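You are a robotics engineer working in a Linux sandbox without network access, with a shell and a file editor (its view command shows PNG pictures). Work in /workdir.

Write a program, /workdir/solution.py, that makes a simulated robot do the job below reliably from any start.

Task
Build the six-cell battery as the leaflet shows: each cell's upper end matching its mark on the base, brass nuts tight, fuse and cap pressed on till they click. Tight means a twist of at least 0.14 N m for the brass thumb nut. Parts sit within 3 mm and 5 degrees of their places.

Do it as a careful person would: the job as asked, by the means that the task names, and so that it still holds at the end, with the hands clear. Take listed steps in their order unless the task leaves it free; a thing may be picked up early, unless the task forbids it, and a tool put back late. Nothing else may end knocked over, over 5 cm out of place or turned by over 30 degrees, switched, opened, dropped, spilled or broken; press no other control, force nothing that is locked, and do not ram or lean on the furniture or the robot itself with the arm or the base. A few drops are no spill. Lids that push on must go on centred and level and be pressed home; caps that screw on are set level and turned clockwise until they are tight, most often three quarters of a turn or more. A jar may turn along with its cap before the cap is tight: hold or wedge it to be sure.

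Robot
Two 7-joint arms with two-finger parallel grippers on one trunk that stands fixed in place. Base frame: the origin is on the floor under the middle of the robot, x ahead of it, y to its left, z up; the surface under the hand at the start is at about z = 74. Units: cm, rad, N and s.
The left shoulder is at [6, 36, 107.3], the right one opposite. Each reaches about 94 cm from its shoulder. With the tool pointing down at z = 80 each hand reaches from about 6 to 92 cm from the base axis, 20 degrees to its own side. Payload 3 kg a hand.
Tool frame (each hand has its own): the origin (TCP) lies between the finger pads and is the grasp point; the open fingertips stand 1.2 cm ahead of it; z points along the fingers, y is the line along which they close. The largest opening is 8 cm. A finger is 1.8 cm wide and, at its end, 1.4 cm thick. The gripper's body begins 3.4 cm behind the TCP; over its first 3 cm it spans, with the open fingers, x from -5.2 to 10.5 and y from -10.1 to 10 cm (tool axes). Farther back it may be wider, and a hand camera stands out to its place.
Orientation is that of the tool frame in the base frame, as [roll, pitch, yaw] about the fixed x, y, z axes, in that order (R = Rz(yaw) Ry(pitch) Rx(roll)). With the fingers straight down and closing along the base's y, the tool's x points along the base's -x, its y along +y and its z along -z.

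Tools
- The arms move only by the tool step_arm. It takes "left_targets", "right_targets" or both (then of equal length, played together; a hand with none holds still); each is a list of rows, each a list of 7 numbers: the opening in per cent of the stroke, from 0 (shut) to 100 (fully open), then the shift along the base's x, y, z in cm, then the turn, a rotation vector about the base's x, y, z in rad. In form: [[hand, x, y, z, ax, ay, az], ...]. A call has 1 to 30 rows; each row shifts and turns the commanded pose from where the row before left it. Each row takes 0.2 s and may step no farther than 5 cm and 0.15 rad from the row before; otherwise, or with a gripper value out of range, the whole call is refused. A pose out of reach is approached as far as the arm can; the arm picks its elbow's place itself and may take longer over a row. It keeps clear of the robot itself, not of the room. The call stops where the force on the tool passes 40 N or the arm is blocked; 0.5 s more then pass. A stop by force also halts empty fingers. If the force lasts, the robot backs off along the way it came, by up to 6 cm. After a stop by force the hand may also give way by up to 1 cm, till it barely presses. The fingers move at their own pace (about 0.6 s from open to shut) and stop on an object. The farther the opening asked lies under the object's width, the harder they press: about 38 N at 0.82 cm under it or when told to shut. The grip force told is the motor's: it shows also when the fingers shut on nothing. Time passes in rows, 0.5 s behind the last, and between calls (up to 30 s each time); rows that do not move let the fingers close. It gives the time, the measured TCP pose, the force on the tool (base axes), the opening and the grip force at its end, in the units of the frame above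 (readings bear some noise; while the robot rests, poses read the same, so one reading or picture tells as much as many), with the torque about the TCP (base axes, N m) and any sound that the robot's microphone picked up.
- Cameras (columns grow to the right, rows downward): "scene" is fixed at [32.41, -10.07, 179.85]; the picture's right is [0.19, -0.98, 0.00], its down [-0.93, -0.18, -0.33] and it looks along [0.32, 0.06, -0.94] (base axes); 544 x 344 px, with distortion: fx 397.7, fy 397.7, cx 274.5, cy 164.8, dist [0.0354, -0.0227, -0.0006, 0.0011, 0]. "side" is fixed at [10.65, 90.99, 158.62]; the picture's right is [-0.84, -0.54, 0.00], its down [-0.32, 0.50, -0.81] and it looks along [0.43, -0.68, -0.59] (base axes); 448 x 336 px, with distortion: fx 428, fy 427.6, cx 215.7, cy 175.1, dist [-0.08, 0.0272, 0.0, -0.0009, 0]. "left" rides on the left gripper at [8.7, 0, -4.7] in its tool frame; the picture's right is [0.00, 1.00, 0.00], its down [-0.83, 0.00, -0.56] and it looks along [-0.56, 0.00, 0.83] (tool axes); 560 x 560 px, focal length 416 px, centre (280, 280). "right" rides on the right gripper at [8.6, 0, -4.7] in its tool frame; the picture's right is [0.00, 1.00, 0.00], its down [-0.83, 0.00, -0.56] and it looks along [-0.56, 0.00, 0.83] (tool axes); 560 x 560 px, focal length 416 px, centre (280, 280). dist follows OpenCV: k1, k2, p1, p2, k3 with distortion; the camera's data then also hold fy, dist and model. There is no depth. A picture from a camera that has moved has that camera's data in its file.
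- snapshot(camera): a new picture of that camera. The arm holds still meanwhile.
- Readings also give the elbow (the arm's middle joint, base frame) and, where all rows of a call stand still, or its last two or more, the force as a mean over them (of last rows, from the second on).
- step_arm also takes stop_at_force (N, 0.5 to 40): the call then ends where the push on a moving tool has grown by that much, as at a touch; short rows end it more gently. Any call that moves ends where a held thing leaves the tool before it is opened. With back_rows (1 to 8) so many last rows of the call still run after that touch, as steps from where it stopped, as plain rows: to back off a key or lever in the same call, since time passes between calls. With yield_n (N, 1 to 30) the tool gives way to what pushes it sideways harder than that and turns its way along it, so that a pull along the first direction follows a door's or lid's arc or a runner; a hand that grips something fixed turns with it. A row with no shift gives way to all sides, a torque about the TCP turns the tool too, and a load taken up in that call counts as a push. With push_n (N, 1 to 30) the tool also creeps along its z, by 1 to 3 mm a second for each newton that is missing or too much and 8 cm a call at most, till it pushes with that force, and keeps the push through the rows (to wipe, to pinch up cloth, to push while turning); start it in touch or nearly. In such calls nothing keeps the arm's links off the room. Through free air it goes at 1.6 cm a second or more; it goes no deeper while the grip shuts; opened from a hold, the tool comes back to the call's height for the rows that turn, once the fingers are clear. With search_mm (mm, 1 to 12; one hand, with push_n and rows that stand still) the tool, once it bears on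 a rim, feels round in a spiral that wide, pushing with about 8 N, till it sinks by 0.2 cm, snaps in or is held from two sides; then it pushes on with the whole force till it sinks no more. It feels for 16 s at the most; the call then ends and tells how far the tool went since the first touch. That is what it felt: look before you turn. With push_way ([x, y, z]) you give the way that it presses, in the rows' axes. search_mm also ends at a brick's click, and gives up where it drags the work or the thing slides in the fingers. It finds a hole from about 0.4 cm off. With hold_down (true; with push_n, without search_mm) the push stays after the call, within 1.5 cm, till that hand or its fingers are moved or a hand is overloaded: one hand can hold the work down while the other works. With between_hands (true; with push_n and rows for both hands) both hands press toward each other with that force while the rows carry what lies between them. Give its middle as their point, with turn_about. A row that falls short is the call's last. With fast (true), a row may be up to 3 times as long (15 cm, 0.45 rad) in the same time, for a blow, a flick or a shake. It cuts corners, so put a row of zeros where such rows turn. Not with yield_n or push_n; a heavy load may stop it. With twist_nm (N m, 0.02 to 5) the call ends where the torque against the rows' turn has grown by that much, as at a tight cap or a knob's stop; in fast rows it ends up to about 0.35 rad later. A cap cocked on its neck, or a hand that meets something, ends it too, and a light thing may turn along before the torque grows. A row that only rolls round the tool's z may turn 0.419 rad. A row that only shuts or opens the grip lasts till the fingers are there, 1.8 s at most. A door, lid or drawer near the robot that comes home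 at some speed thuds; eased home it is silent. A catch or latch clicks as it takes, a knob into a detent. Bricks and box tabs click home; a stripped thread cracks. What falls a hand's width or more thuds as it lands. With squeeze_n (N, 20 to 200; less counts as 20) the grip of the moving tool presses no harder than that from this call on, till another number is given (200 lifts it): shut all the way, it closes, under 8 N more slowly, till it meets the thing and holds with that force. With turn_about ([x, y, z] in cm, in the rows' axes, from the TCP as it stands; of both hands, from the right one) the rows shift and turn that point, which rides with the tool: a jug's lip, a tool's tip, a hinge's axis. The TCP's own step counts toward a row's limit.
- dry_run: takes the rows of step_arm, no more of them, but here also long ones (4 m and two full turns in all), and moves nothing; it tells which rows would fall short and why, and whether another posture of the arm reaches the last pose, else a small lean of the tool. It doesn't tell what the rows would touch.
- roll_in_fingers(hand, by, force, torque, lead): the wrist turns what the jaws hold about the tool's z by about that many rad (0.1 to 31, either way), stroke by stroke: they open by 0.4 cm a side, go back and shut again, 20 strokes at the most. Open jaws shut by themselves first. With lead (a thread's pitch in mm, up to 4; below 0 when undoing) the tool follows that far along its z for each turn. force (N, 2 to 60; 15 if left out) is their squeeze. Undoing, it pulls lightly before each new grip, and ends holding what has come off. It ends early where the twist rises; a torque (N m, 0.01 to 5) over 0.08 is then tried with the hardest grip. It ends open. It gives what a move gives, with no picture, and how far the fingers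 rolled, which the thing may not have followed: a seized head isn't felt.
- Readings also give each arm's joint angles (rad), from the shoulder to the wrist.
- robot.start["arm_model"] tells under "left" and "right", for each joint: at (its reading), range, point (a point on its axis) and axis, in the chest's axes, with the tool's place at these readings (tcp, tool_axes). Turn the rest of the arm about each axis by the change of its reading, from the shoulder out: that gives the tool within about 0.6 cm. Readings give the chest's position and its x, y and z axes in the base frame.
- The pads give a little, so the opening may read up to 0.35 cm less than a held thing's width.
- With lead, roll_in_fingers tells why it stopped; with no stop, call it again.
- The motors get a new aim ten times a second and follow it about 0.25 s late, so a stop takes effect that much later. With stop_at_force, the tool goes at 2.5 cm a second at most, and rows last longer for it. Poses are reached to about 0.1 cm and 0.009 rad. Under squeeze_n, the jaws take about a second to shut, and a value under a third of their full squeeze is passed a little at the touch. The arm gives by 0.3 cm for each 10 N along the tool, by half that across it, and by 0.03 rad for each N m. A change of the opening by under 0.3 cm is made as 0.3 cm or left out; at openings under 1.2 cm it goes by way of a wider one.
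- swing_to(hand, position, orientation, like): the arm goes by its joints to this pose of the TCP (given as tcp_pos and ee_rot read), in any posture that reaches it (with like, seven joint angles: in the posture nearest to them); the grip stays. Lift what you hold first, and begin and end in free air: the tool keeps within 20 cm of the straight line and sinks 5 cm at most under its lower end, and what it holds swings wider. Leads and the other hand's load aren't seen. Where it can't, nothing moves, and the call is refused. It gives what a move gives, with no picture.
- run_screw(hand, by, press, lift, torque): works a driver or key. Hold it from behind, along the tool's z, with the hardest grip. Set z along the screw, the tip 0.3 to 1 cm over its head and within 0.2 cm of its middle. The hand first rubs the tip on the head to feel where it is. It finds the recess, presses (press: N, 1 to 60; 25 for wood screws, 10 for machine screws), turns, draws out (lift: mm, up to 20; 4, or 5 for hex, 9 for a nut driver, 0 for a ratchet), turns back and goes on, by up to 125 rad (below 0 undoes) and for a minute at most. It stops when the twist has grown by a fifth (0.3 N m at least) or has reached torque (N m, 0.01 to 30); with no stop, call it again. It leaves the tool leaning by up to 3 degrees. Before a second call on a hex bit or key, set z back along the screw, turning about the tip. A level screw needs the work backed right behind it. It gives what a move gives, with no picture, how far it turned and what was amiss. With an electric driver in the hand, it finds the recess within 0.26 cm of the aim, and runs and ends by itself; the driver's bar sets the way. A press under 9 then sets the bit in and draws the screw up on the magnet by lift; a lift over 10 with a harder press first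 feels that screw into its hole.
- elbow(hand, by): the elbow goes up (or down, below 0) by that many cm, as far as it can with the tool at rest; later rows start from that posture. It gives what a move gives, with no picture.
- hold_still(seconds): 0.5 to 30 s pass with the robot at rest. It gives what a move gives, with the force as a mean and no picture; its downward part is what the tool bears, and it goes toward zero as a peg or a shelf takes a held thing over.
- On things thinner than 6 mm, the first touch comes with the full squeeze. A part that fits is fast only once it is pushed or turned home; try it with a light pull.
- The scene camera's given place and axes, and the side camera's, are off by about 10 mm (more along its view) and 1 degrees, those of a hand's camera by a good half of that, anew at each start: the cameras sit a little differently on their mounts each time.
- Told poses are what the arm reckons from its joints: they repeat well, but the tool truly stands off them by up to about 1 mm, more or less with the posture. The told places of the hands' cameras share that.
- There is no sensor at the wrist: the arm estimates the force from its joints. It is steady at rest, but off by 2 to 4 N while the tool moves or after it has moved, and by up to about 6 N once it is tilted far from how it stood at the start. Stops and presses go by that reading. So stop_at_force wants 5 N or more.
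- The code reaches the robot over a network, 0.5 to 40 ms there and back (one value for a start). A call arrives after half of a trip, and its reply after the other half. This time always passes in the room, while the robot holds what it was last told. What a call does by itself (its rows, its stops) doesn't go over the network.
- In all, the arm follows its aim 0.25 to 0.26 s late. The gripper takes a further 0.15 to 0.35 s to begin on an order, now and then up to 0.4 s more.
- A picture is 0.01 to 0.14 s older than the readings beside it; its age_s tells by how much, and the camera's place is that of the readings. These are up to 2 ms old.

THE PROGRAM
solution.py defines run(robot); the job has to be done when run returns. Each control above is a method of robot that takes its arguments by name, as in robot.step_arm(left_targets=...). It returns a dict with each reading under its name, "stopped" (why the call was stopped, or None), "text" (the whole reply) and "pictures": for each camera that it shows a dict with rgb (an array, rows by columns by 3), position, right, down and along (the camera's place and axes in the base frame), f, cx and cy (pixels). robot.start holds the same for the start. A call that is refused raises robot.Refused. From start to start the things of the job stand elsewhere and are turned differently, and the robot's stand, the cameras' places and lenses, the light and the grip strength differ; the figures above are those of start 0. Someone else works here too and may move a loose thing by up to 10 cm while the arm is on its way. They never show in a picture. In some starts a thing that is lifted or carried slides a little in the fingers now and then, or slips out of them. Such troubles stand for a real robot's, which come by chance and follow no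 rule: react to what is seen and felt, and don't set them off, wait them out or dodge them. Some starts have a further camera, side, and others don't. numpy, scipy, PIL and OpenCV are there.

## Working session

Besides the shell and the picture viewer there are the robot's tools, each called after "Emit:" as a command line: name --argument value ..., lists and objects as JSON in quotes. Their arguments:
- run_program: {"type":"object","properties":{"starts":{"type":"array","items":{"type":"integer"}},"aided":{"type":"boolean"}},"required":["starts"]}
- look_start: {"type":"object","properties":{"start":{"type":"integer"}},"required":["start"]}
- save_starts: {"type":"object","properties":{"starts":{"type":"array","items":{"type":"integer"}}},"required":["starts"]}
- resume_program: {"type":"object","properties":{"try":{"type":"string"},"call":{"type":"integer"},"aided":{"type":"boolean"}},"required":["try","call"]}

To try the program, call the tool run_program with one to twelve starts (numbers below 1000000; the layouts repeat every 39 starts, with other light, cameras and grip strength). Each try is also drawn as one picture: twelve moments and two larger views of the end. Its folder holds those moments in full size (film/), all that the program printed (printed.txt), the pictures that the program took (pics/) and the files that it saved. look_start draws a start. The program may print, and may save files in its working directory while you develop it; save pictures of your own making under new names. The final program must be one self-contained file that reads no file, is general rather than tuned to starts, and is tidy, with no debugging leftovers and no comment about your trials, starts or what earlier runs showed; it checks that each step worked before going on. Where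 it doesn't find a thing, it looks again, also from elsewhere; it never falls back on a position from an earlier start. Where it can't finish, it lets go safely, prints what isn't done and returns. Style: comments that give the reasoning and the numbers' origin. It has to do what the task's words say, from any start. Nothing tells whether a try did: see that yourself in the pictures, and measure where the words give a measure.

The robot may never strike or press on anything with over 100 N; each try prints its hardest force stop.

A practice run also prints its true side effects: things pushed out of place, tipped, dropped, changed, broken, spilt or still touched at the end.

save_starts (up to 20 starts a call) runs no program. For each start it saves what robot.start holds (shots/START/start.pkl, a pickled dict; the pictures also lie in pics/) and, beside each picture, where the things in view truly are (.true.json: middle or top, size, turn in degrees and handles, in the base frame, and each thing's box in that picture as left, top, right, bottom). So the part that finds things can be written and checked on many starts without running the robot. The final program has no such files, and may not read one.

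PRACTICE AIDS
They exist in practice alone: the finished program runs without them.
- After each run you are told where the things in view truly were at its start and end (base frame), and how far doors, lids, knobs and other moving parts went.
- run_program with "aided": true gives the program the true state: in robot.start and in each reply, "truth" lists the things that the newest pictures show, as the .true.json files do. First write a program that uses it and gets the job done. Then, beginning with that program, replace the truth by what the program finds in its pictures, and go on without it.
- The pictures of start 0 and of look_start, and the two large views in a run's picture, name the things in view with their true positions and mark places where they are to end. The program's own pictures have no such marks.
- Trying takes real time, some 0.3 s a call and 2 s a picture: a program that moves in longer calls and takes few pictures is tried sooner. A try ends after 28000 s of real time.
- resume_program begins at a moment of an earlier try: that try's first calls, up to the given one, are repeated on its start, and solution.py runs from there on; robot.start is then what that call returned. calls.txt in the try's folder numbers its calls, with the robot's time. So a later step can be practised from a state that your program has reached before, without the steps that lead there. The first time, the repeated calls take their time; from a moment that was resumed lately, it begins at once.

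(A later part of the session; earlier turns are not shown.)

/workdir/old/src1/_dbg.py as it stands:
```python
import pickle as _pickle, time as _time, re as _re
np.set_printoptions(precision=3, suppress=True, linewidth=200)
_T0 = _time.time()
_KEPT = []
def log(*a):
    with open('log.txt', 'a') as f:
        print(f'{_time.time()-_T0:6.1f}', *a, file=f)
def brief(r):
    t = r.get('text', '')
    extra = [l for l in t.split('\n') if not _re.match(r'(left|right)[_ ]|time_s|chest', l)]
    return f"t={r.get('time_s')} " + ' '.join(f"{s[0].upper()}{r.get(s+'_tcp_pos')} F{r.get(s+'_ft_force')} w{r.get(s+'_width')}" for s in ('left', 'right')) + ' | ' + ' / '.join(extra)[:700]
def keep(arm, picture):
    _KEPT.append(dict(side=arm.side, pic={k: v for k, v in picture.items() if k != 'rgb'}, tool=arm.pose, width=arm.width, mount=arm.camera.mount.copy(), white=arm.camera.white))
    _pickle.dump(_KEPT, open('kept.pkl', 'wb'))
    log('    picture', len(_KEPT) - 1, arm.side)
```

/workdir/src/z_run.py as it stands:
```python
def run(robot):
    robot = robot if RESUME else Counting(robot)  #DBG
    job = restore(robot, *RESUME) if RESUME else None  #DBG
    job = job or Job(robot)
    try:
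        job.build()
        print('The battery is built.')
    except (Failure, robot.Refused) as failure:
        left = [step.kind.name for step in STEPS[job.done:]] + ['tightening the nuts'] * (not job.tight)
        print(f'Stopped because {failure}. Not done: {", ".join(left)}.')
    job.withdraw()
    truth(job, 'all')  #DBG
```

View /workdir/runs/035_start58/film.png

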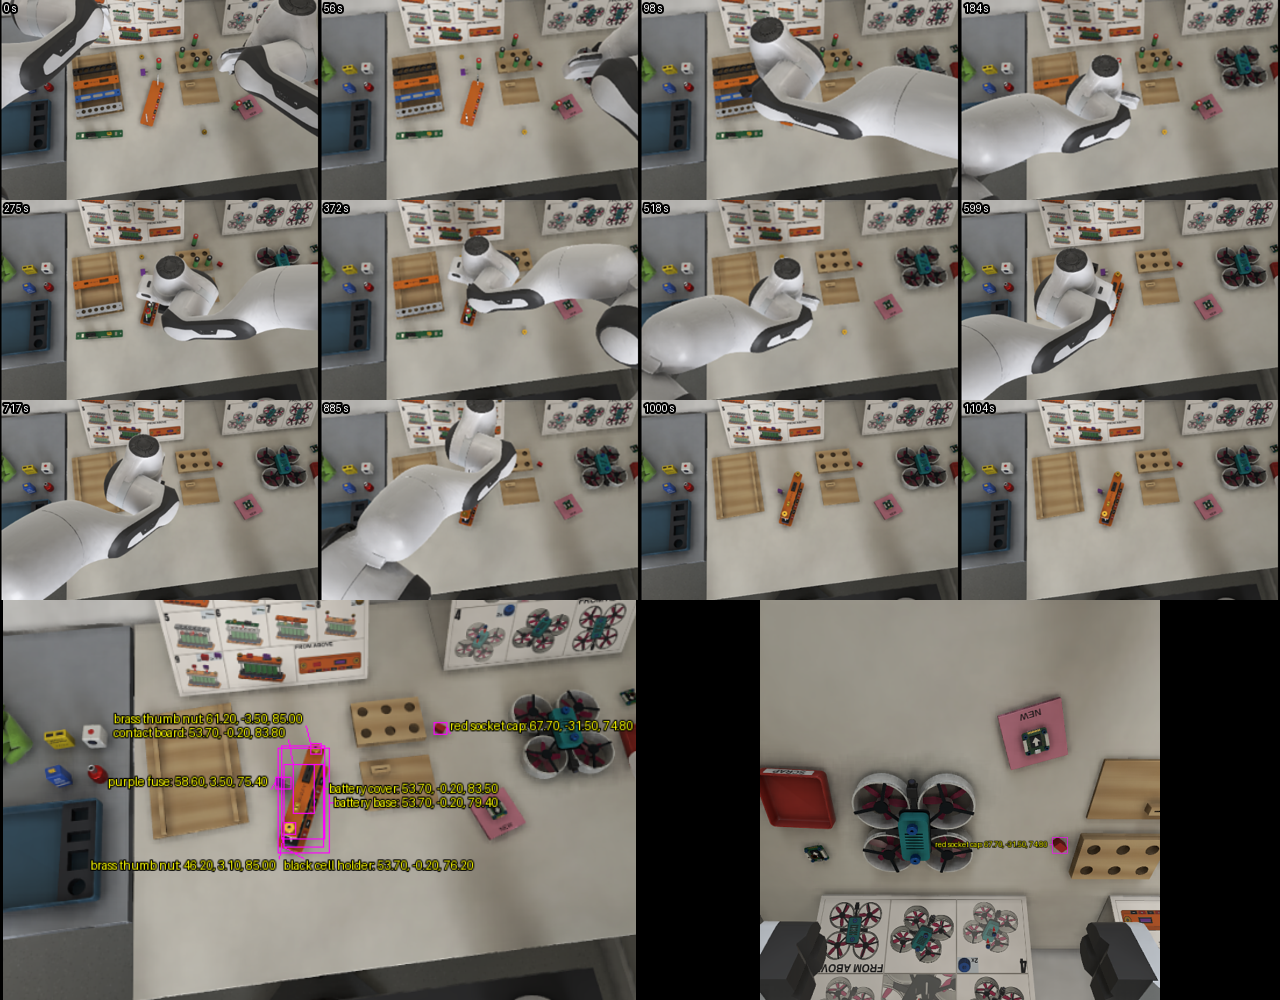

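```bash
cd /workdir; wc -l src/*.py; cat build.py
```

```text
    71 src/_dbg.py
    83 src/a_geometry.py
   324 src/b_vision.py
    82 src/c_parts.py
   165 src/d_find.py
    96 src/e_room.py
   248 src/f_arm.py
   355 src/g_plan.py
   262 src/h_job.py
   357 src/i_build.py
    12 src/z_run.py
  2055 total
import sys,glob
# python3 build.py [experiment.py] [--final]
final='--final' in sys.argv
args=[a for a in sys.argv[1:] if not a.startswith('--')]
parts=[open(f).read() for f in sorted(glob.glob('/workdir/src/[a-y]_*.py'))]
tail="".join(open(a).read() for a in args) if args else open('/workdir/src/z_run.py').read()
if not final: parts.insert(1,open('/workdir/src/_dbg.py').read())
s=''.join(p.rstrip('\n')+'\n\n\n' for p in parts)+tail
opt=dict(a[2:].split('=') for a in sys.argv[1:] if a.startswith('--') and '=' in a)
if 'resume' in opt:
    r,n=opt['resume'].split(':'); r=sorted(glob.glob(f'/workdir/runs/{r}*'))[0]; s=s.replace('RESUME = None',f'RESUME = ({r!r}, {n})'); print(r,n)
if '--quick' in sys.argv: s=s.replace('QUICK = False','QUICK = True')
if 'limit' in opt: s=s.replace('LIMIT = 1500','LIMIT = '+opt['limit'])
if final: s=''.join(l for l in s.splitlines(True) if not l.rstrip().endswith('#DBG'))
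open('/workdir/solution.py','w').write(s)
compile(s,'solution.py','exec'); print(len(s.splitlines()),'lines')
```

```bash
cd /workdir; cat src/a_geometry.py src/b_vision.py src/c_parts.py
```

```text
import copy
import itertools

import cv2
import numpy as np
from scipy.spatial import ConvexHull, cKDTree
from scipy.spatial.transform import Rotation

# ---------------------------------------------------------------------------
# Geometry. Lengths are in cm, angles in rad, poses are 4 x 4 matrices.
# ---------------------------------------------------------------------------

EX, EY, EZ = np.eye(3)
DEG = np.pi / 180


def unit(v):
    return v / np.maximum(np.linalg.norm(v, axis=-1, keepdims=True), 1e-12)


def wrap(angle):
    return (angle + np.pi) % (2 * np.pi) - np.pi


def turn(rotvec):
    return cv2.Rodrigues(np.asarray(rotvec, float))[0]


def rotvec_of(axes):
    return Rotation.from_matrix(axes).as_rotvec()


def pose(place=(0, 0, 0), axes=None):
    result = np.eye(4)
    result[:3, 3] = place
    if axes is not None:
        result[:3, :3] = axes
    return result


def level(place, yaw):
    return pose(place, turn(EZ * yaw))


def inverse(p):
    return pose(-p[:3, :3].T @ p[:3, 3], p[:3, :3].T)


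def apply(p, points):
    return np.asarray(points, float) @ p[:3, :3].T + p[:3, 3]


def shifted(p, shift):
    return pose(p[:3, 3] + shift, p[:3, :3])


def at_height(p, z):
    return shifted(p, EZ * (z - p[2, 3]))


def nudged(p, step):
    """The pose moved by step = (shift, rotation vector), in its own axes."""
    return p @ pose(step[:3], turn(step[3:]))


def difference(a, b):
    """The step that nudges pose a to pose b."""
    d = inverse(a) @ b
    return np.r_[d[:3, 3], rotvec_of(d[:3, :3])]


def yaw_of(p):
    return np.arctan2(p[1, 0], p[0, 0])


def tilt_of(p):
    return np.arccos(np.clip(p[2, 2], -1, 1))


def distance(a, b):
    return float(np.linalg.norm(np.asarray(a, float) - b))


# ---------------------------------------------------------------------------
# Pictures and colours
# ---------------------------------------------------------------------------

# Each paint: hue (degrees, middle and half width), range of saturation and range of
# brightness, all after dividing by the table top's colour as the same camera sees it.
PAINTS = {
    'orange': ((23, 8), (0.58, 1.1), (0.25, 9)),
    'red': ((0, 11), (0.48, 1.1), (0.15, 9)),
    'brass': ((41, 12), (0.52, 1.1), (0.20, 9)),
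    'green': ((133, 27), (0.28, 1.1), (0.12, 9)),
    'blue': ((220, 12), (0.42, 1.1), (0.18, 9)),
    'purple': ((272, 18), (0.28, 1.1), (0.18, 9)),
    'wood': ((37, 11), (0.22, 0.60), (0.20, 9)),
    'black': (None, (-1, 0.40), (-1, 0.42)),
    'grey': ((220, 40), (0.05, 0.22), (0.50, 9)),
    'metal': (None, (-1, 0.25), (0.30, 9)),
    'table': (None, (-1, 0.12), (0.62, 1.4)),
}


def ramp(value, low, high, soft):
    """1 well inside low..high, 0 well outside, one half on the limits."""
    return np.clip(np.minimum(value - low, high - value) / soft + 0.5, 0, 1)


def likeness(colours, paint):
    """How much balanced colours (an array of rows x columns x 3) look like a paint."""
    hue, saturation, value = np.moveaxis(cv2.cvtColor(colours, cv2.COLOR_RGB2HSV), -1, 0)
    hues, saturations, values = PAINTS[paint]
    result = ramp(saturation, *saturations, 0.06) * ramp(value, *values, 0.1)
    if hues:
        result *= ramp((hue - hues[0] + 180) % 360 - 180, -hues[1], hues[1], 5)
    return result


# A hand camera's told pose in its tool's frame: the mean over many starts' readings.
CAMERA = pose((8.572, 0, -4.748), turn(-0.5975 * EY) @ turn(np.pi / 2 * EZ))


def table_colour(images):
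    """The commonest bright colour: the table top, which fills most of any view from above."""
    pixels = np.log(np.concatenate([rgb[::8, ::8].reshape(-1, 3) for rgb in images]) + 1.0)
    bright = pixels[pixels.mean(1) > np.percentile(pixels.mean(1), 40)]
    colour = np.median(bright, axis=0)
    for _ in range(4):
        colour = np.median(bright[np.ptp(bright - colour, axis=1) < 0.15], axis=0)
    return np.exp(colour).astype(np.float32)


class Camera:
    """What is learnt about a hand camera: its mount's error and its idea of white."""

    def __init__(self):
        self.mount = np.eye(4)
        self.white = np.full(3, 160, np.float32)
        self.calibrated = False


class View:
    """A hand camera's picture, its told pose, and its pose after the mount's correction."""

    def __init__(self, picture, camera, solids=()):
        axes = np.column_stack([picture[k] for k in ('right', 'down', 'along')])
        self.told = pose(picture['position'], Rotation.from_matrix(axes).as_matrix())
        self.camera = camera
        self.f = picture['f']
        # The told centre counts from the picture's corner, arrays from the first pixel's middle.
        self.centre = np.array([picture['cx'], picture['cy']]) - 0.5
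        self.rgb = picture['rgb']
        self.size = np.array(self.rgb.shape[1::-1])
        self.solids = list(solids)

    @property
    def tool(self):
        return self.told @ inverse(CAMERA)

    @property
    def pose(self):
        return self.told @ self.camera.mount

    def project(self, points):
        local = apply(inverse(self.pose), points)
        return self.centre + self.f * local[..., :2] / np.maximum(local[..., 2:], 1e-3)

    def ray(self, pixels):
        xy = (np.asarray(pixels, float) - self.centre) / self.f
        return unit(np.concatenate([xy, np.ones_like(xy[..., :1])], -1) @ self.pose[:3, :3].T)

    def inside(self, pixels, margin=2):
        return np.all((pixels > margin) & (pixels < self.size - 1 - margin), axis=-1)

    def colours(self, pixels):
        """Balanced colours at an array (rows x columns x 2) of pixel places."""
        return cv2.remap(self.rgb, pixels.astype(np.float32), None, cv2.INTER_LINEAR,
                         borderMode=cv2.BORDER_REPLICATE) / self.camera.white

    def sees(self, points, solids=()):
        """Which points lie in the picture with no finger, nor any of solids, in front."""
        free = self.inside(self.project(points))
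        for solid in [*self.solids, *solids]:
            free &= ~blocks(solid, points, self.pose[:3, 3])
        return free


# ---------------------------------------------------------------------------
# Shapes: every part is a few upright prisms, with rims (holes, prints) on their tops
# ---------------------------------------------------------------------------

def outline(length, width, radius=0.0, at=(0, 0), spacing=0.25):
    """Points round a rectangle with rounded corners, and the outward normals there."""
    points, normals = [], []
    half = np.array([length, width]) / 2 - radius
    for k, corner in enumerate([(1, 1), (-1, 1), (-1, -1), (1, -1)]):
        count = max(int(radius * np.pi / 2 / spacing), 3) if radius else 0
        for angle in (k + (np.arange(count) + 0.5) / max(count, 1)) * np.pi / 2:
            normal = np.array([np.cos(angle), np.sin(angle)])
            points.append(half * corner + radius * normal)
            normals.append(normal)
        normal = np.round([-np.sin(k * np.pi / 2), np.cos(k * np.pi / 2)])
        along = np.array([-normal[1], normal[0]])
        span = 2 * half[k % 2]
        count = max(int(span / spacing), 2) if span > 1e-6 else 0
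        for s in (np.arange(count) + 0.5) / max(count, 1) * span:
            points.append(half * corner + radius * normal + s * along)
            normals.append(normal)
    return np.array(points) + at, np.array(normals)


def circle(diameter, at=(0, 0)):
    return outline(diameter, diameter, diameter / 2, at, spacing=min(0.2, diameter / 6))


class Prism:
    def __init__(self, paint, length, width, low, high, radius=0.0, at=(0, 0), rims=(),
                 spacing=0.25):
        self.paint, self.low, self.high, self.radius, self.rims = paint, low, high, radius, rims
        self.points, self.normals = outline(length, width, radius, at, spacing)
        self.spacing = spacing
        self.corners = at + np.array([(1, 1), (-1, 1), (-1, -1), (1, -1)]) * (
            np.array([length, width]) / 2 - radius)
        # For hiding what is behind it, eight sides are near enough to any outline.
        sides = np.array([(np.cos(a), np.sin(a), 0) for a in np.arange(8) * np.pi / 4])
        self.planes = np.vstack([sides, EZ, -EZ])
        self.offsets = np.r_[(self.corners @ sides[:, :2].T).max(0) + radius, high, -low]

    def moved(self, x, z):
        other = copy.copy(self)
        other.low, other.high = self.low + z, self.high + z
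        other.points, other.corners = self.points + (x, 0), self.corners + (x, 0)
        other.rims = [(points + (x, 0), normals) for points, normals in self.rims]
        other.offsets = self.offsets + self.planes @ (x, 0, z)
        return other

    def faces(self, spacing):
        """Rows of (point, outward normal) all over the prism, but not within its rims."""
        def within(xy, points, normals, margin):
            return np.all(xy @ normals.T < np.sum(points * normals, axis=1) + margin, axis=1)

        def spread(low, high):
            count = int((high - low) / spacing) + 1
            return low + (np.arange(count) + 0.5) / count * (high - low)

        xy = np.array(list(itertools.product(*map(spread, self.points.min(0), self.points.max(0)))))
        xy = xy[within(xy, self.points, self.normals, -0.05)]
        for rim in self.rims:
            xy = xy[~within(xy, *rim, 0.1)]
        rows = [np.c_[xy, np.tile([z, 0, 0, up], (len(xy), 1))] for z, up in ((self.high, 1), (self.low, -1))]
        side = np.c_[self.points, self.normals][::max(int(spacing / self.spacing), 1)]
        rows += [np.insert(side, (2, 4), (z, 0), axis=1) for z in spread(self.low, self.high)]
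        return np.vstack(rows)

    def solid(self, where, margin=0.0):
        planes = self.planes @ where[:3, :3].T
        return planes, self.offsets + planes @ where[:3, 3] + margin

    def edges(self, eye):
        """Rows of (point, tangent, way into the painted face, 1 if on the silhouette)."""
        rows = []

        def add(xy, z, normals, inward, outer):
            n = np.c_[normals, np.zeros(len(xy))]
            rows.append(np.c_[xy, np.full(len(xy), z), np.cross(EZ, n), inward(n),
                              np.broadcast_to(outer, len(xy))])

        facing = np.sum(self.normals * (eye[:2] - self.points), axis=1) > 0
        for z, out in ((self.high, 1), (self.low, -1)):
            if (eye[2] - z) * out > 0:
                add(self.points, z, self.normals, lambda n: -n, ~facing)
            else:
                add(self.points[facing], z, self.normals[facing], lambda n: 0 * n - out * EZ, 1)
        if eye[2] > self.high:
            for points, normals in self.rims:
                add(points, self.high, normals, lambda n: n, 0)
        # The two upright lines where the sides turn away from the eye.
        way = self.corners - eye[:2]
        reach = np.linalg.norm(way, axis=1)
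        heights = np.arange(self.low + 0.15, self.high - 0.1, 0.25)
        if reach.min() > self.radius + 0.3 and len(heights) > 2 and facing.any():
            ahead = np.arctan2(*way.mean(0)[::-1])
            bearing = wrap(np.arctan2(way[:, 1], way[:, 0]) - ahead)
            for side in (1, -1):
                grazing = side * bearing + np.arcsin(self.radius / reach)
                k = grazing.argmax()
                angle = ahead + side * (grazing[k] + np.pi / 2)
                normal = np.array([np.cos(angle), np.sin(angle), 0])
                foot = self.corners[k] + self.radius * normal[:2]
                rows.append(np.array([[*foot, z, *EZ, *-normal, 1] for z in heights]))
        return np.vstack(rows)


def rod(paint, diameter, low, high, at=(0, 0), rims=(), spacing=0.2):
    return Prism(paint, diameter, diameter, low, high, diameter / 2, at, rims, spacing)


def blocks(solid, points, eye):
    """Which of the sight lines from points to the eye pass through a convex solid."""
    planes, offsets = solid
    room = offsets - points @ planes.T
    rate = (eye - points) @ planes.T
    when = room / np.where(np.abs(rate) < 1e-9, 1e-9, rate)
    enter = np.where(rate < -1e-9, when, 0).max(-1)
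    leave = np.where(rate >= -1e-9, when, 1).min(-1)
    return np.maximum(enter, 0) < np.minimum(leave, 1)


# ---------------------------------------------------------------------------
# Fitting a shape's edges to pictures
# ---------------------------------------------------------------------------

def find_edges(view, shape, where, reach, hidden_by=()):
    """Search reach cm to both sides of each visible edge point for the edge in the picture.

    Returns rows of (point in the shape's frame, pixel found, normal in the picture,
    weight, offset from the expected pixel)."""
    eye = apply(inverse(where), view.pose[:3, 3])
    own = [prism.solid(where, -0.04) for prism in shape]
    found = [np.zeros((0, 9))]
    for k, prism in enumerate(shape):
        if prism.paint is None:
            continue
        edges = prism.edges(eye)
        edges = edges[view.sees(apply(where, edges[:, :3]), [*own[:k], *own[k + 1:], *hidden_by])]
        if not len(edges):
            continue
        pixel, ahead, inner = (view.project(apply(where, edges[:, :3] + 0.01 * step))
                               for step in (0, edges[:, 3:6], edges[:, 6:9]))
        tangent = unit(ahead - pixel)
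        normal = np.c_[tangent[:, 1], -tangent[:, 0]]
        normal *= -np.sign(np.sum(normal * (inner - pixel), axis=1, keepdims=True))
        scale = view.f / np.linalg.norm(edges[:, :3] - eye, axis=1).mean()
        span = max(reach * scale, 2.0)
        # Half-pixel steps along the normal; three lines side by side lessen the grain.
        steps = np.arange(-int(2 * span) - 6, int(2 * span) + 7) / 2
        lines = (pixel[:, None, None] + normal[:, None, None] * steps[:, None, None]
                 + tangent[:, None, None] * np.array([-1, 0, 1])[:, None])
        profile = view.colours(lines.reshape(len(pixel), -1, 2))
        profile = profile.reshape(len(pixel), -1, 3, 3).mean(2)
        painted = cv2.blur(likeness(profile, prism.paint), (3, 1))
        # The square root lets an edge between two dark colours count as well.
        soft = cv2.GaussianBlur(np.sqrt(profile + 0.02), (5, 1), 1.0)
        slope = np.linalg.norm(soft[:, 7:-5] - soft[:, 5:-7], axis=2)
        within, beyond = painted[:, 2:-10], painted[:, 10:-2]
        score = (np.sqrt(slope) * (0.1 + within) * (1 - 0.8 * beyond * edges[:, 9:])
                 * np.exp(-0.5 * (steps[6:-6] / span) ** 2))
        peak = (slope[:, 1:-1] >= slope[:, :-2]) & (slope[:, 1:-1] >= slope[:, 2:])
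        best = (score[:, 1:-1] * peak).argmax(1) + 1
        row = np.arange(len(best))
        before, top, after = (slope[row, best + i] for i in (-1, 0, 1))
        offset = steps[6 + best] + np.clip(
            0.25 * (after - before) / np.maximum(2 * top - before - after, 1e-6), -0.5, 0.5)
        weight = (np.clip((top - 0.012) / 0.06, 0, 1) * (0.1 + 0.9 * within[row, best])
                  * peak[row, best - 1])
        pixel = pixel + normal * offset[:, None]
        found.append(np.c_[edges[:, :3], pixel, normal, weight * view.inside(pixel), offset])
    return np.vstack(found)


def edge_equations(view, where, found):
    """Misses in pixels, and their derivatives by a nudge of the shape and of the camera."""
    to_camera = inverse(view.pose) @ where
    local = apply(to_camera, found[:, :3])
    flat = local[:, :2] / local[:, 2:]
    normal = found[:, 5:7]
    miss = np.sum((view.centre + view.f * flat - found[:, 3:5]) * normal, axis=1)
    by_point = view.f / local[:, 2:] * np.c_[normal, -np.sum(normal * flat, axis=1)]
    in_shape = by_point @ to_camera[:3, :3]
    return (miss, np.c_[in_shape, np.cross(found[:, :3], in_shape)],
            -np.c_[by_point, np.cross(local, by_point)])


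def fit(shape, views, guess, spread, reaches, hidden_by=(), frame=None, with_mount=False):
    """The pose at which the shape's edges lie on the views' edges, and the share that do.

    spread tells how far the guess may be off along and about the axes of frame (or its own).
    with_mount also corrects the camera's mount, which all the views share."""
    where, camera = guess, views[0].camera
    seen_from = np.eye(4) if frame is None else inverse(frame) @ guess
    carry = np.eye(12)
    carry[:3, :3] = carry[3:6, 3:6] = seen_from[:3, :3]
    carry[:3, 3:6] = np.cross(seen_from[:3, 3], seen_from[:3, :3].T).T
    free = 12 if with_mount else 6
    # The mount is told to be off by some 6 mm, more along its view, and 0.6 degrees.
    prior = ((carry.T / np.r_[spread, 0.6, 0.6, 1.0, [0.012] * 3] ** 2) @ carry)[:free, :free]
    for reach in reaches:
        found = [find_edges(view, shape, where, reach, hidden_by) for view in views]
        for _ in range(4):
            parts = [edge_equations(view, where, f) for view, f in zip(views, found)]
            miss, by_shape, by_camera = (np.concatenate(p) for p in zip(*parts))
            weight = np.concatenate(found)[:, 7]
            if weight.sum() < 5:
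                return guess, 0.0
            # Cauchy weights, as wide as the better half of the misses.
            width = max(np.median(np.abs(miss[weight > 0.5 * weight.max()])) * 1.5, 0.4)
            weight = weight / (width ** 2 + miss ** 2) / 4
            slopes = np.c_[by_shape, by_camera][:, :free]
            off = np.r_[difference(guess, where), difference(np.eye(4), camera.mount)][:free]
            step = -np.linalg.solve((slopes.T * weight) @ slopes + prior, slopes.T @ (weight * miss) + prior @ off)
            where = nudged(where, step[:6])
            if with_mount:
                camera.mount = nudged(camera.mount, step[6:])
    return where, float(np.mean((np.abs(miss) < 1.0) & (np.concatenate(found)[:, 7] > 0.25)))


# ---------------------------------------------------------------------------
# The kit, as measured in close-up pictures. In each part's frame z is up from its
# underside, and x runs along the battery.
# ---------------------------------------------------------------------------

class Kind:
    """A kind of part: its prisms, the main body first.

    alike: how many turns about its z look the same (0 if it is round).
    sign: the prism that gives it away from above.
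    floor: the least score that counts as a find; a clear view scores twice that."""

    def __init__(self, name, shape, alike, sign=0, floor=0.33):
        self.name, self.shape, self.alike, self.sign, self.floor = name, shape, alike, sign, floor
        self.faces = [prism.faces(0.25) for prism in shape]
        self.surface = np.vstack(self.faces)[:, :3]
        self.middle = np.r_[shape[0].corners.mean(0), (shape[0].low + shape[0].high) / 2]
        self.corners = self.surface[ConvexHull(self.surface).vertices]
        self.long = np.ptp(self.surface[:, 0]) > 10


POST_X, POST_TOP, NUT_SEAT = 8.2, 10.8, 10.0
CELL_X = np.arange(6) * 2.4 - 6
MARK_Y = -2.0
SOCKET_X, FUSE_X = -4.0, 3.2
POST_HOLES = [circle(0.56, (x, 0)) for x in (-POST_X, POST_X)]
POSTS = [rod('metal', 0.5, 1.0, POST_TOP - 0.1, (x, 0)) for x in (-POST_X, POST_X)]


def cell(name, bottom, top, floor):
    return Kind(name, [rod('green', 2.1, 1.1, 5.9), rod(bottom, 2.1, 0.08, 1.1), rod(top, 2.1, 5.9, 6.9),
                       rod(top, 1.9, 6.95, 7.0, rims=[circle(0.96)])], 0, sign=2, floor=floor)


BASE = Kind('base', [Prism('orange', 19.2, 5.2, 0.2, 1.0, 0.6,
                           rims=[outline(1.8, 0.9, 0, (x, MARK_Y)) for x in CELL_X]), *POSTS], 1, floor=0.3)
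LINK = Kind('link strip', [Prism('blue', 18, 2.8, 0, 0.6, 0.3, rims=[
    *POST_HOLES, *[outline(3.8, 1.2, 0.45, (x, 0)) for x in (-4.8, 0, 4.8)]])], 2)
BLACK = Kind('black holder', [Prism('black', 18, 2.8, 0, 1.2, 0.3, rims=[
    *POST_HOLES, *[circle(2.17, (x, 0)) for x in CELL_X]])], 2)
GREY = Kind('grey holder', [Prism('grey', 18, 2.8, 0, 1.2, 0.3, rims=[
    *POST_HOLES, *[circle(1.58, (x, 0)) for x in CELL_X]])], 2)
BOARD = Kind('contact board', [
    Prism('green', 18, 2.8, 0, 0.2, 0.3, rims=[*POST_HOLES, *[outline(0.84, 1.4, 0, (x, 0)) for x in (-6.4, 6.4)]]),
    Prism('brass', 1.6, 0.84, 0.2, 2.0, 0.05, (SOCKET_X, 0), spacing=0.15),
    Prism('black', 3.6, 1.4, 0.2, 1.7, 0.1, (FUSE_X, 0))], 1, floor=0.28)
COVER = Kind('cover', [Prism('orange', 18.4, 3.2, 0, 1.0, 0.5, rims=[
    *POST_HOLES, outline(1.72, 0.95, 0, (SOCKET_X, 0)), outline(3.76, 1.52, 0, (FUSE_X, 0))])], 1)
# Cells are named for the end that is up: red is plus, black is minus.
PLUS, MINUS = cell('plus cell', 'black', 'red', 0.2), cell('minus cell', 'red', 'black', 0.14)
NUT = Kind('nut', [rod('brass', 1.98, 0.38, 1.12, spacing=0.15), rod('brass', 1.3, 0, 0.38, spacing=0.15),
                   rod('brass', 1.88, 1.14, 1.2, rims=[circle(0.61)], spacing=0.1)], 0)
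CAP = Kind('cap', [Prism('red', 2.15, 1.35, 0.03, 1.56, 0.17, spacing=0.12)], 2)
# The fuse is described lying flat, with its blades along +y; FUSE_UP stands it on its body's foot.
FUSE = Kind('fuse', [Prism('purple', 2.85, 1.95, 0.03, 0.87, 0.05, (0, -0.6), spacing=0.15),
                     *[Prism('metal', 0.8, 1.2, 0.39, 0.51, 0, (x, 1.0), spacing=0.15) for x in (-0.8, 0.8)]], 1)
FUSE_UP = pose(axes=turn(-np.pi / 2 * EX)) @ pose((0, -0.4, -0.45))
CELLS = (PLUS, MINUS)
# Tall parts come first: knowing them tells which views of the others are hidden.
KIT = (*CELLS, LINK, BLACK, GREY, BOARD, COVER, NUT, CAP, FUSE)


class Part:
    def __init__(self, kind, where):
        self.kind, self.pose = kind, where
        self.inspected = False

    @property
    def middle(self):
        return apply(self.pose, self.kind.middle)

    @property
    def points(self):
        return apply(self.pose, self.kind.surface)

    def solids(self, margin=0.1):
        shape = [rod(None, 2.1, 0, 7)] if self.kind in CELLS else self.kind.shape
        return [prism.solid(self.pose, margin) for prism in shape]

    def gap(self, points):
        """The least distance from this part's surface to any of the points."""
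        return np.min(cKDTree(self.points).query(points)[0])
```

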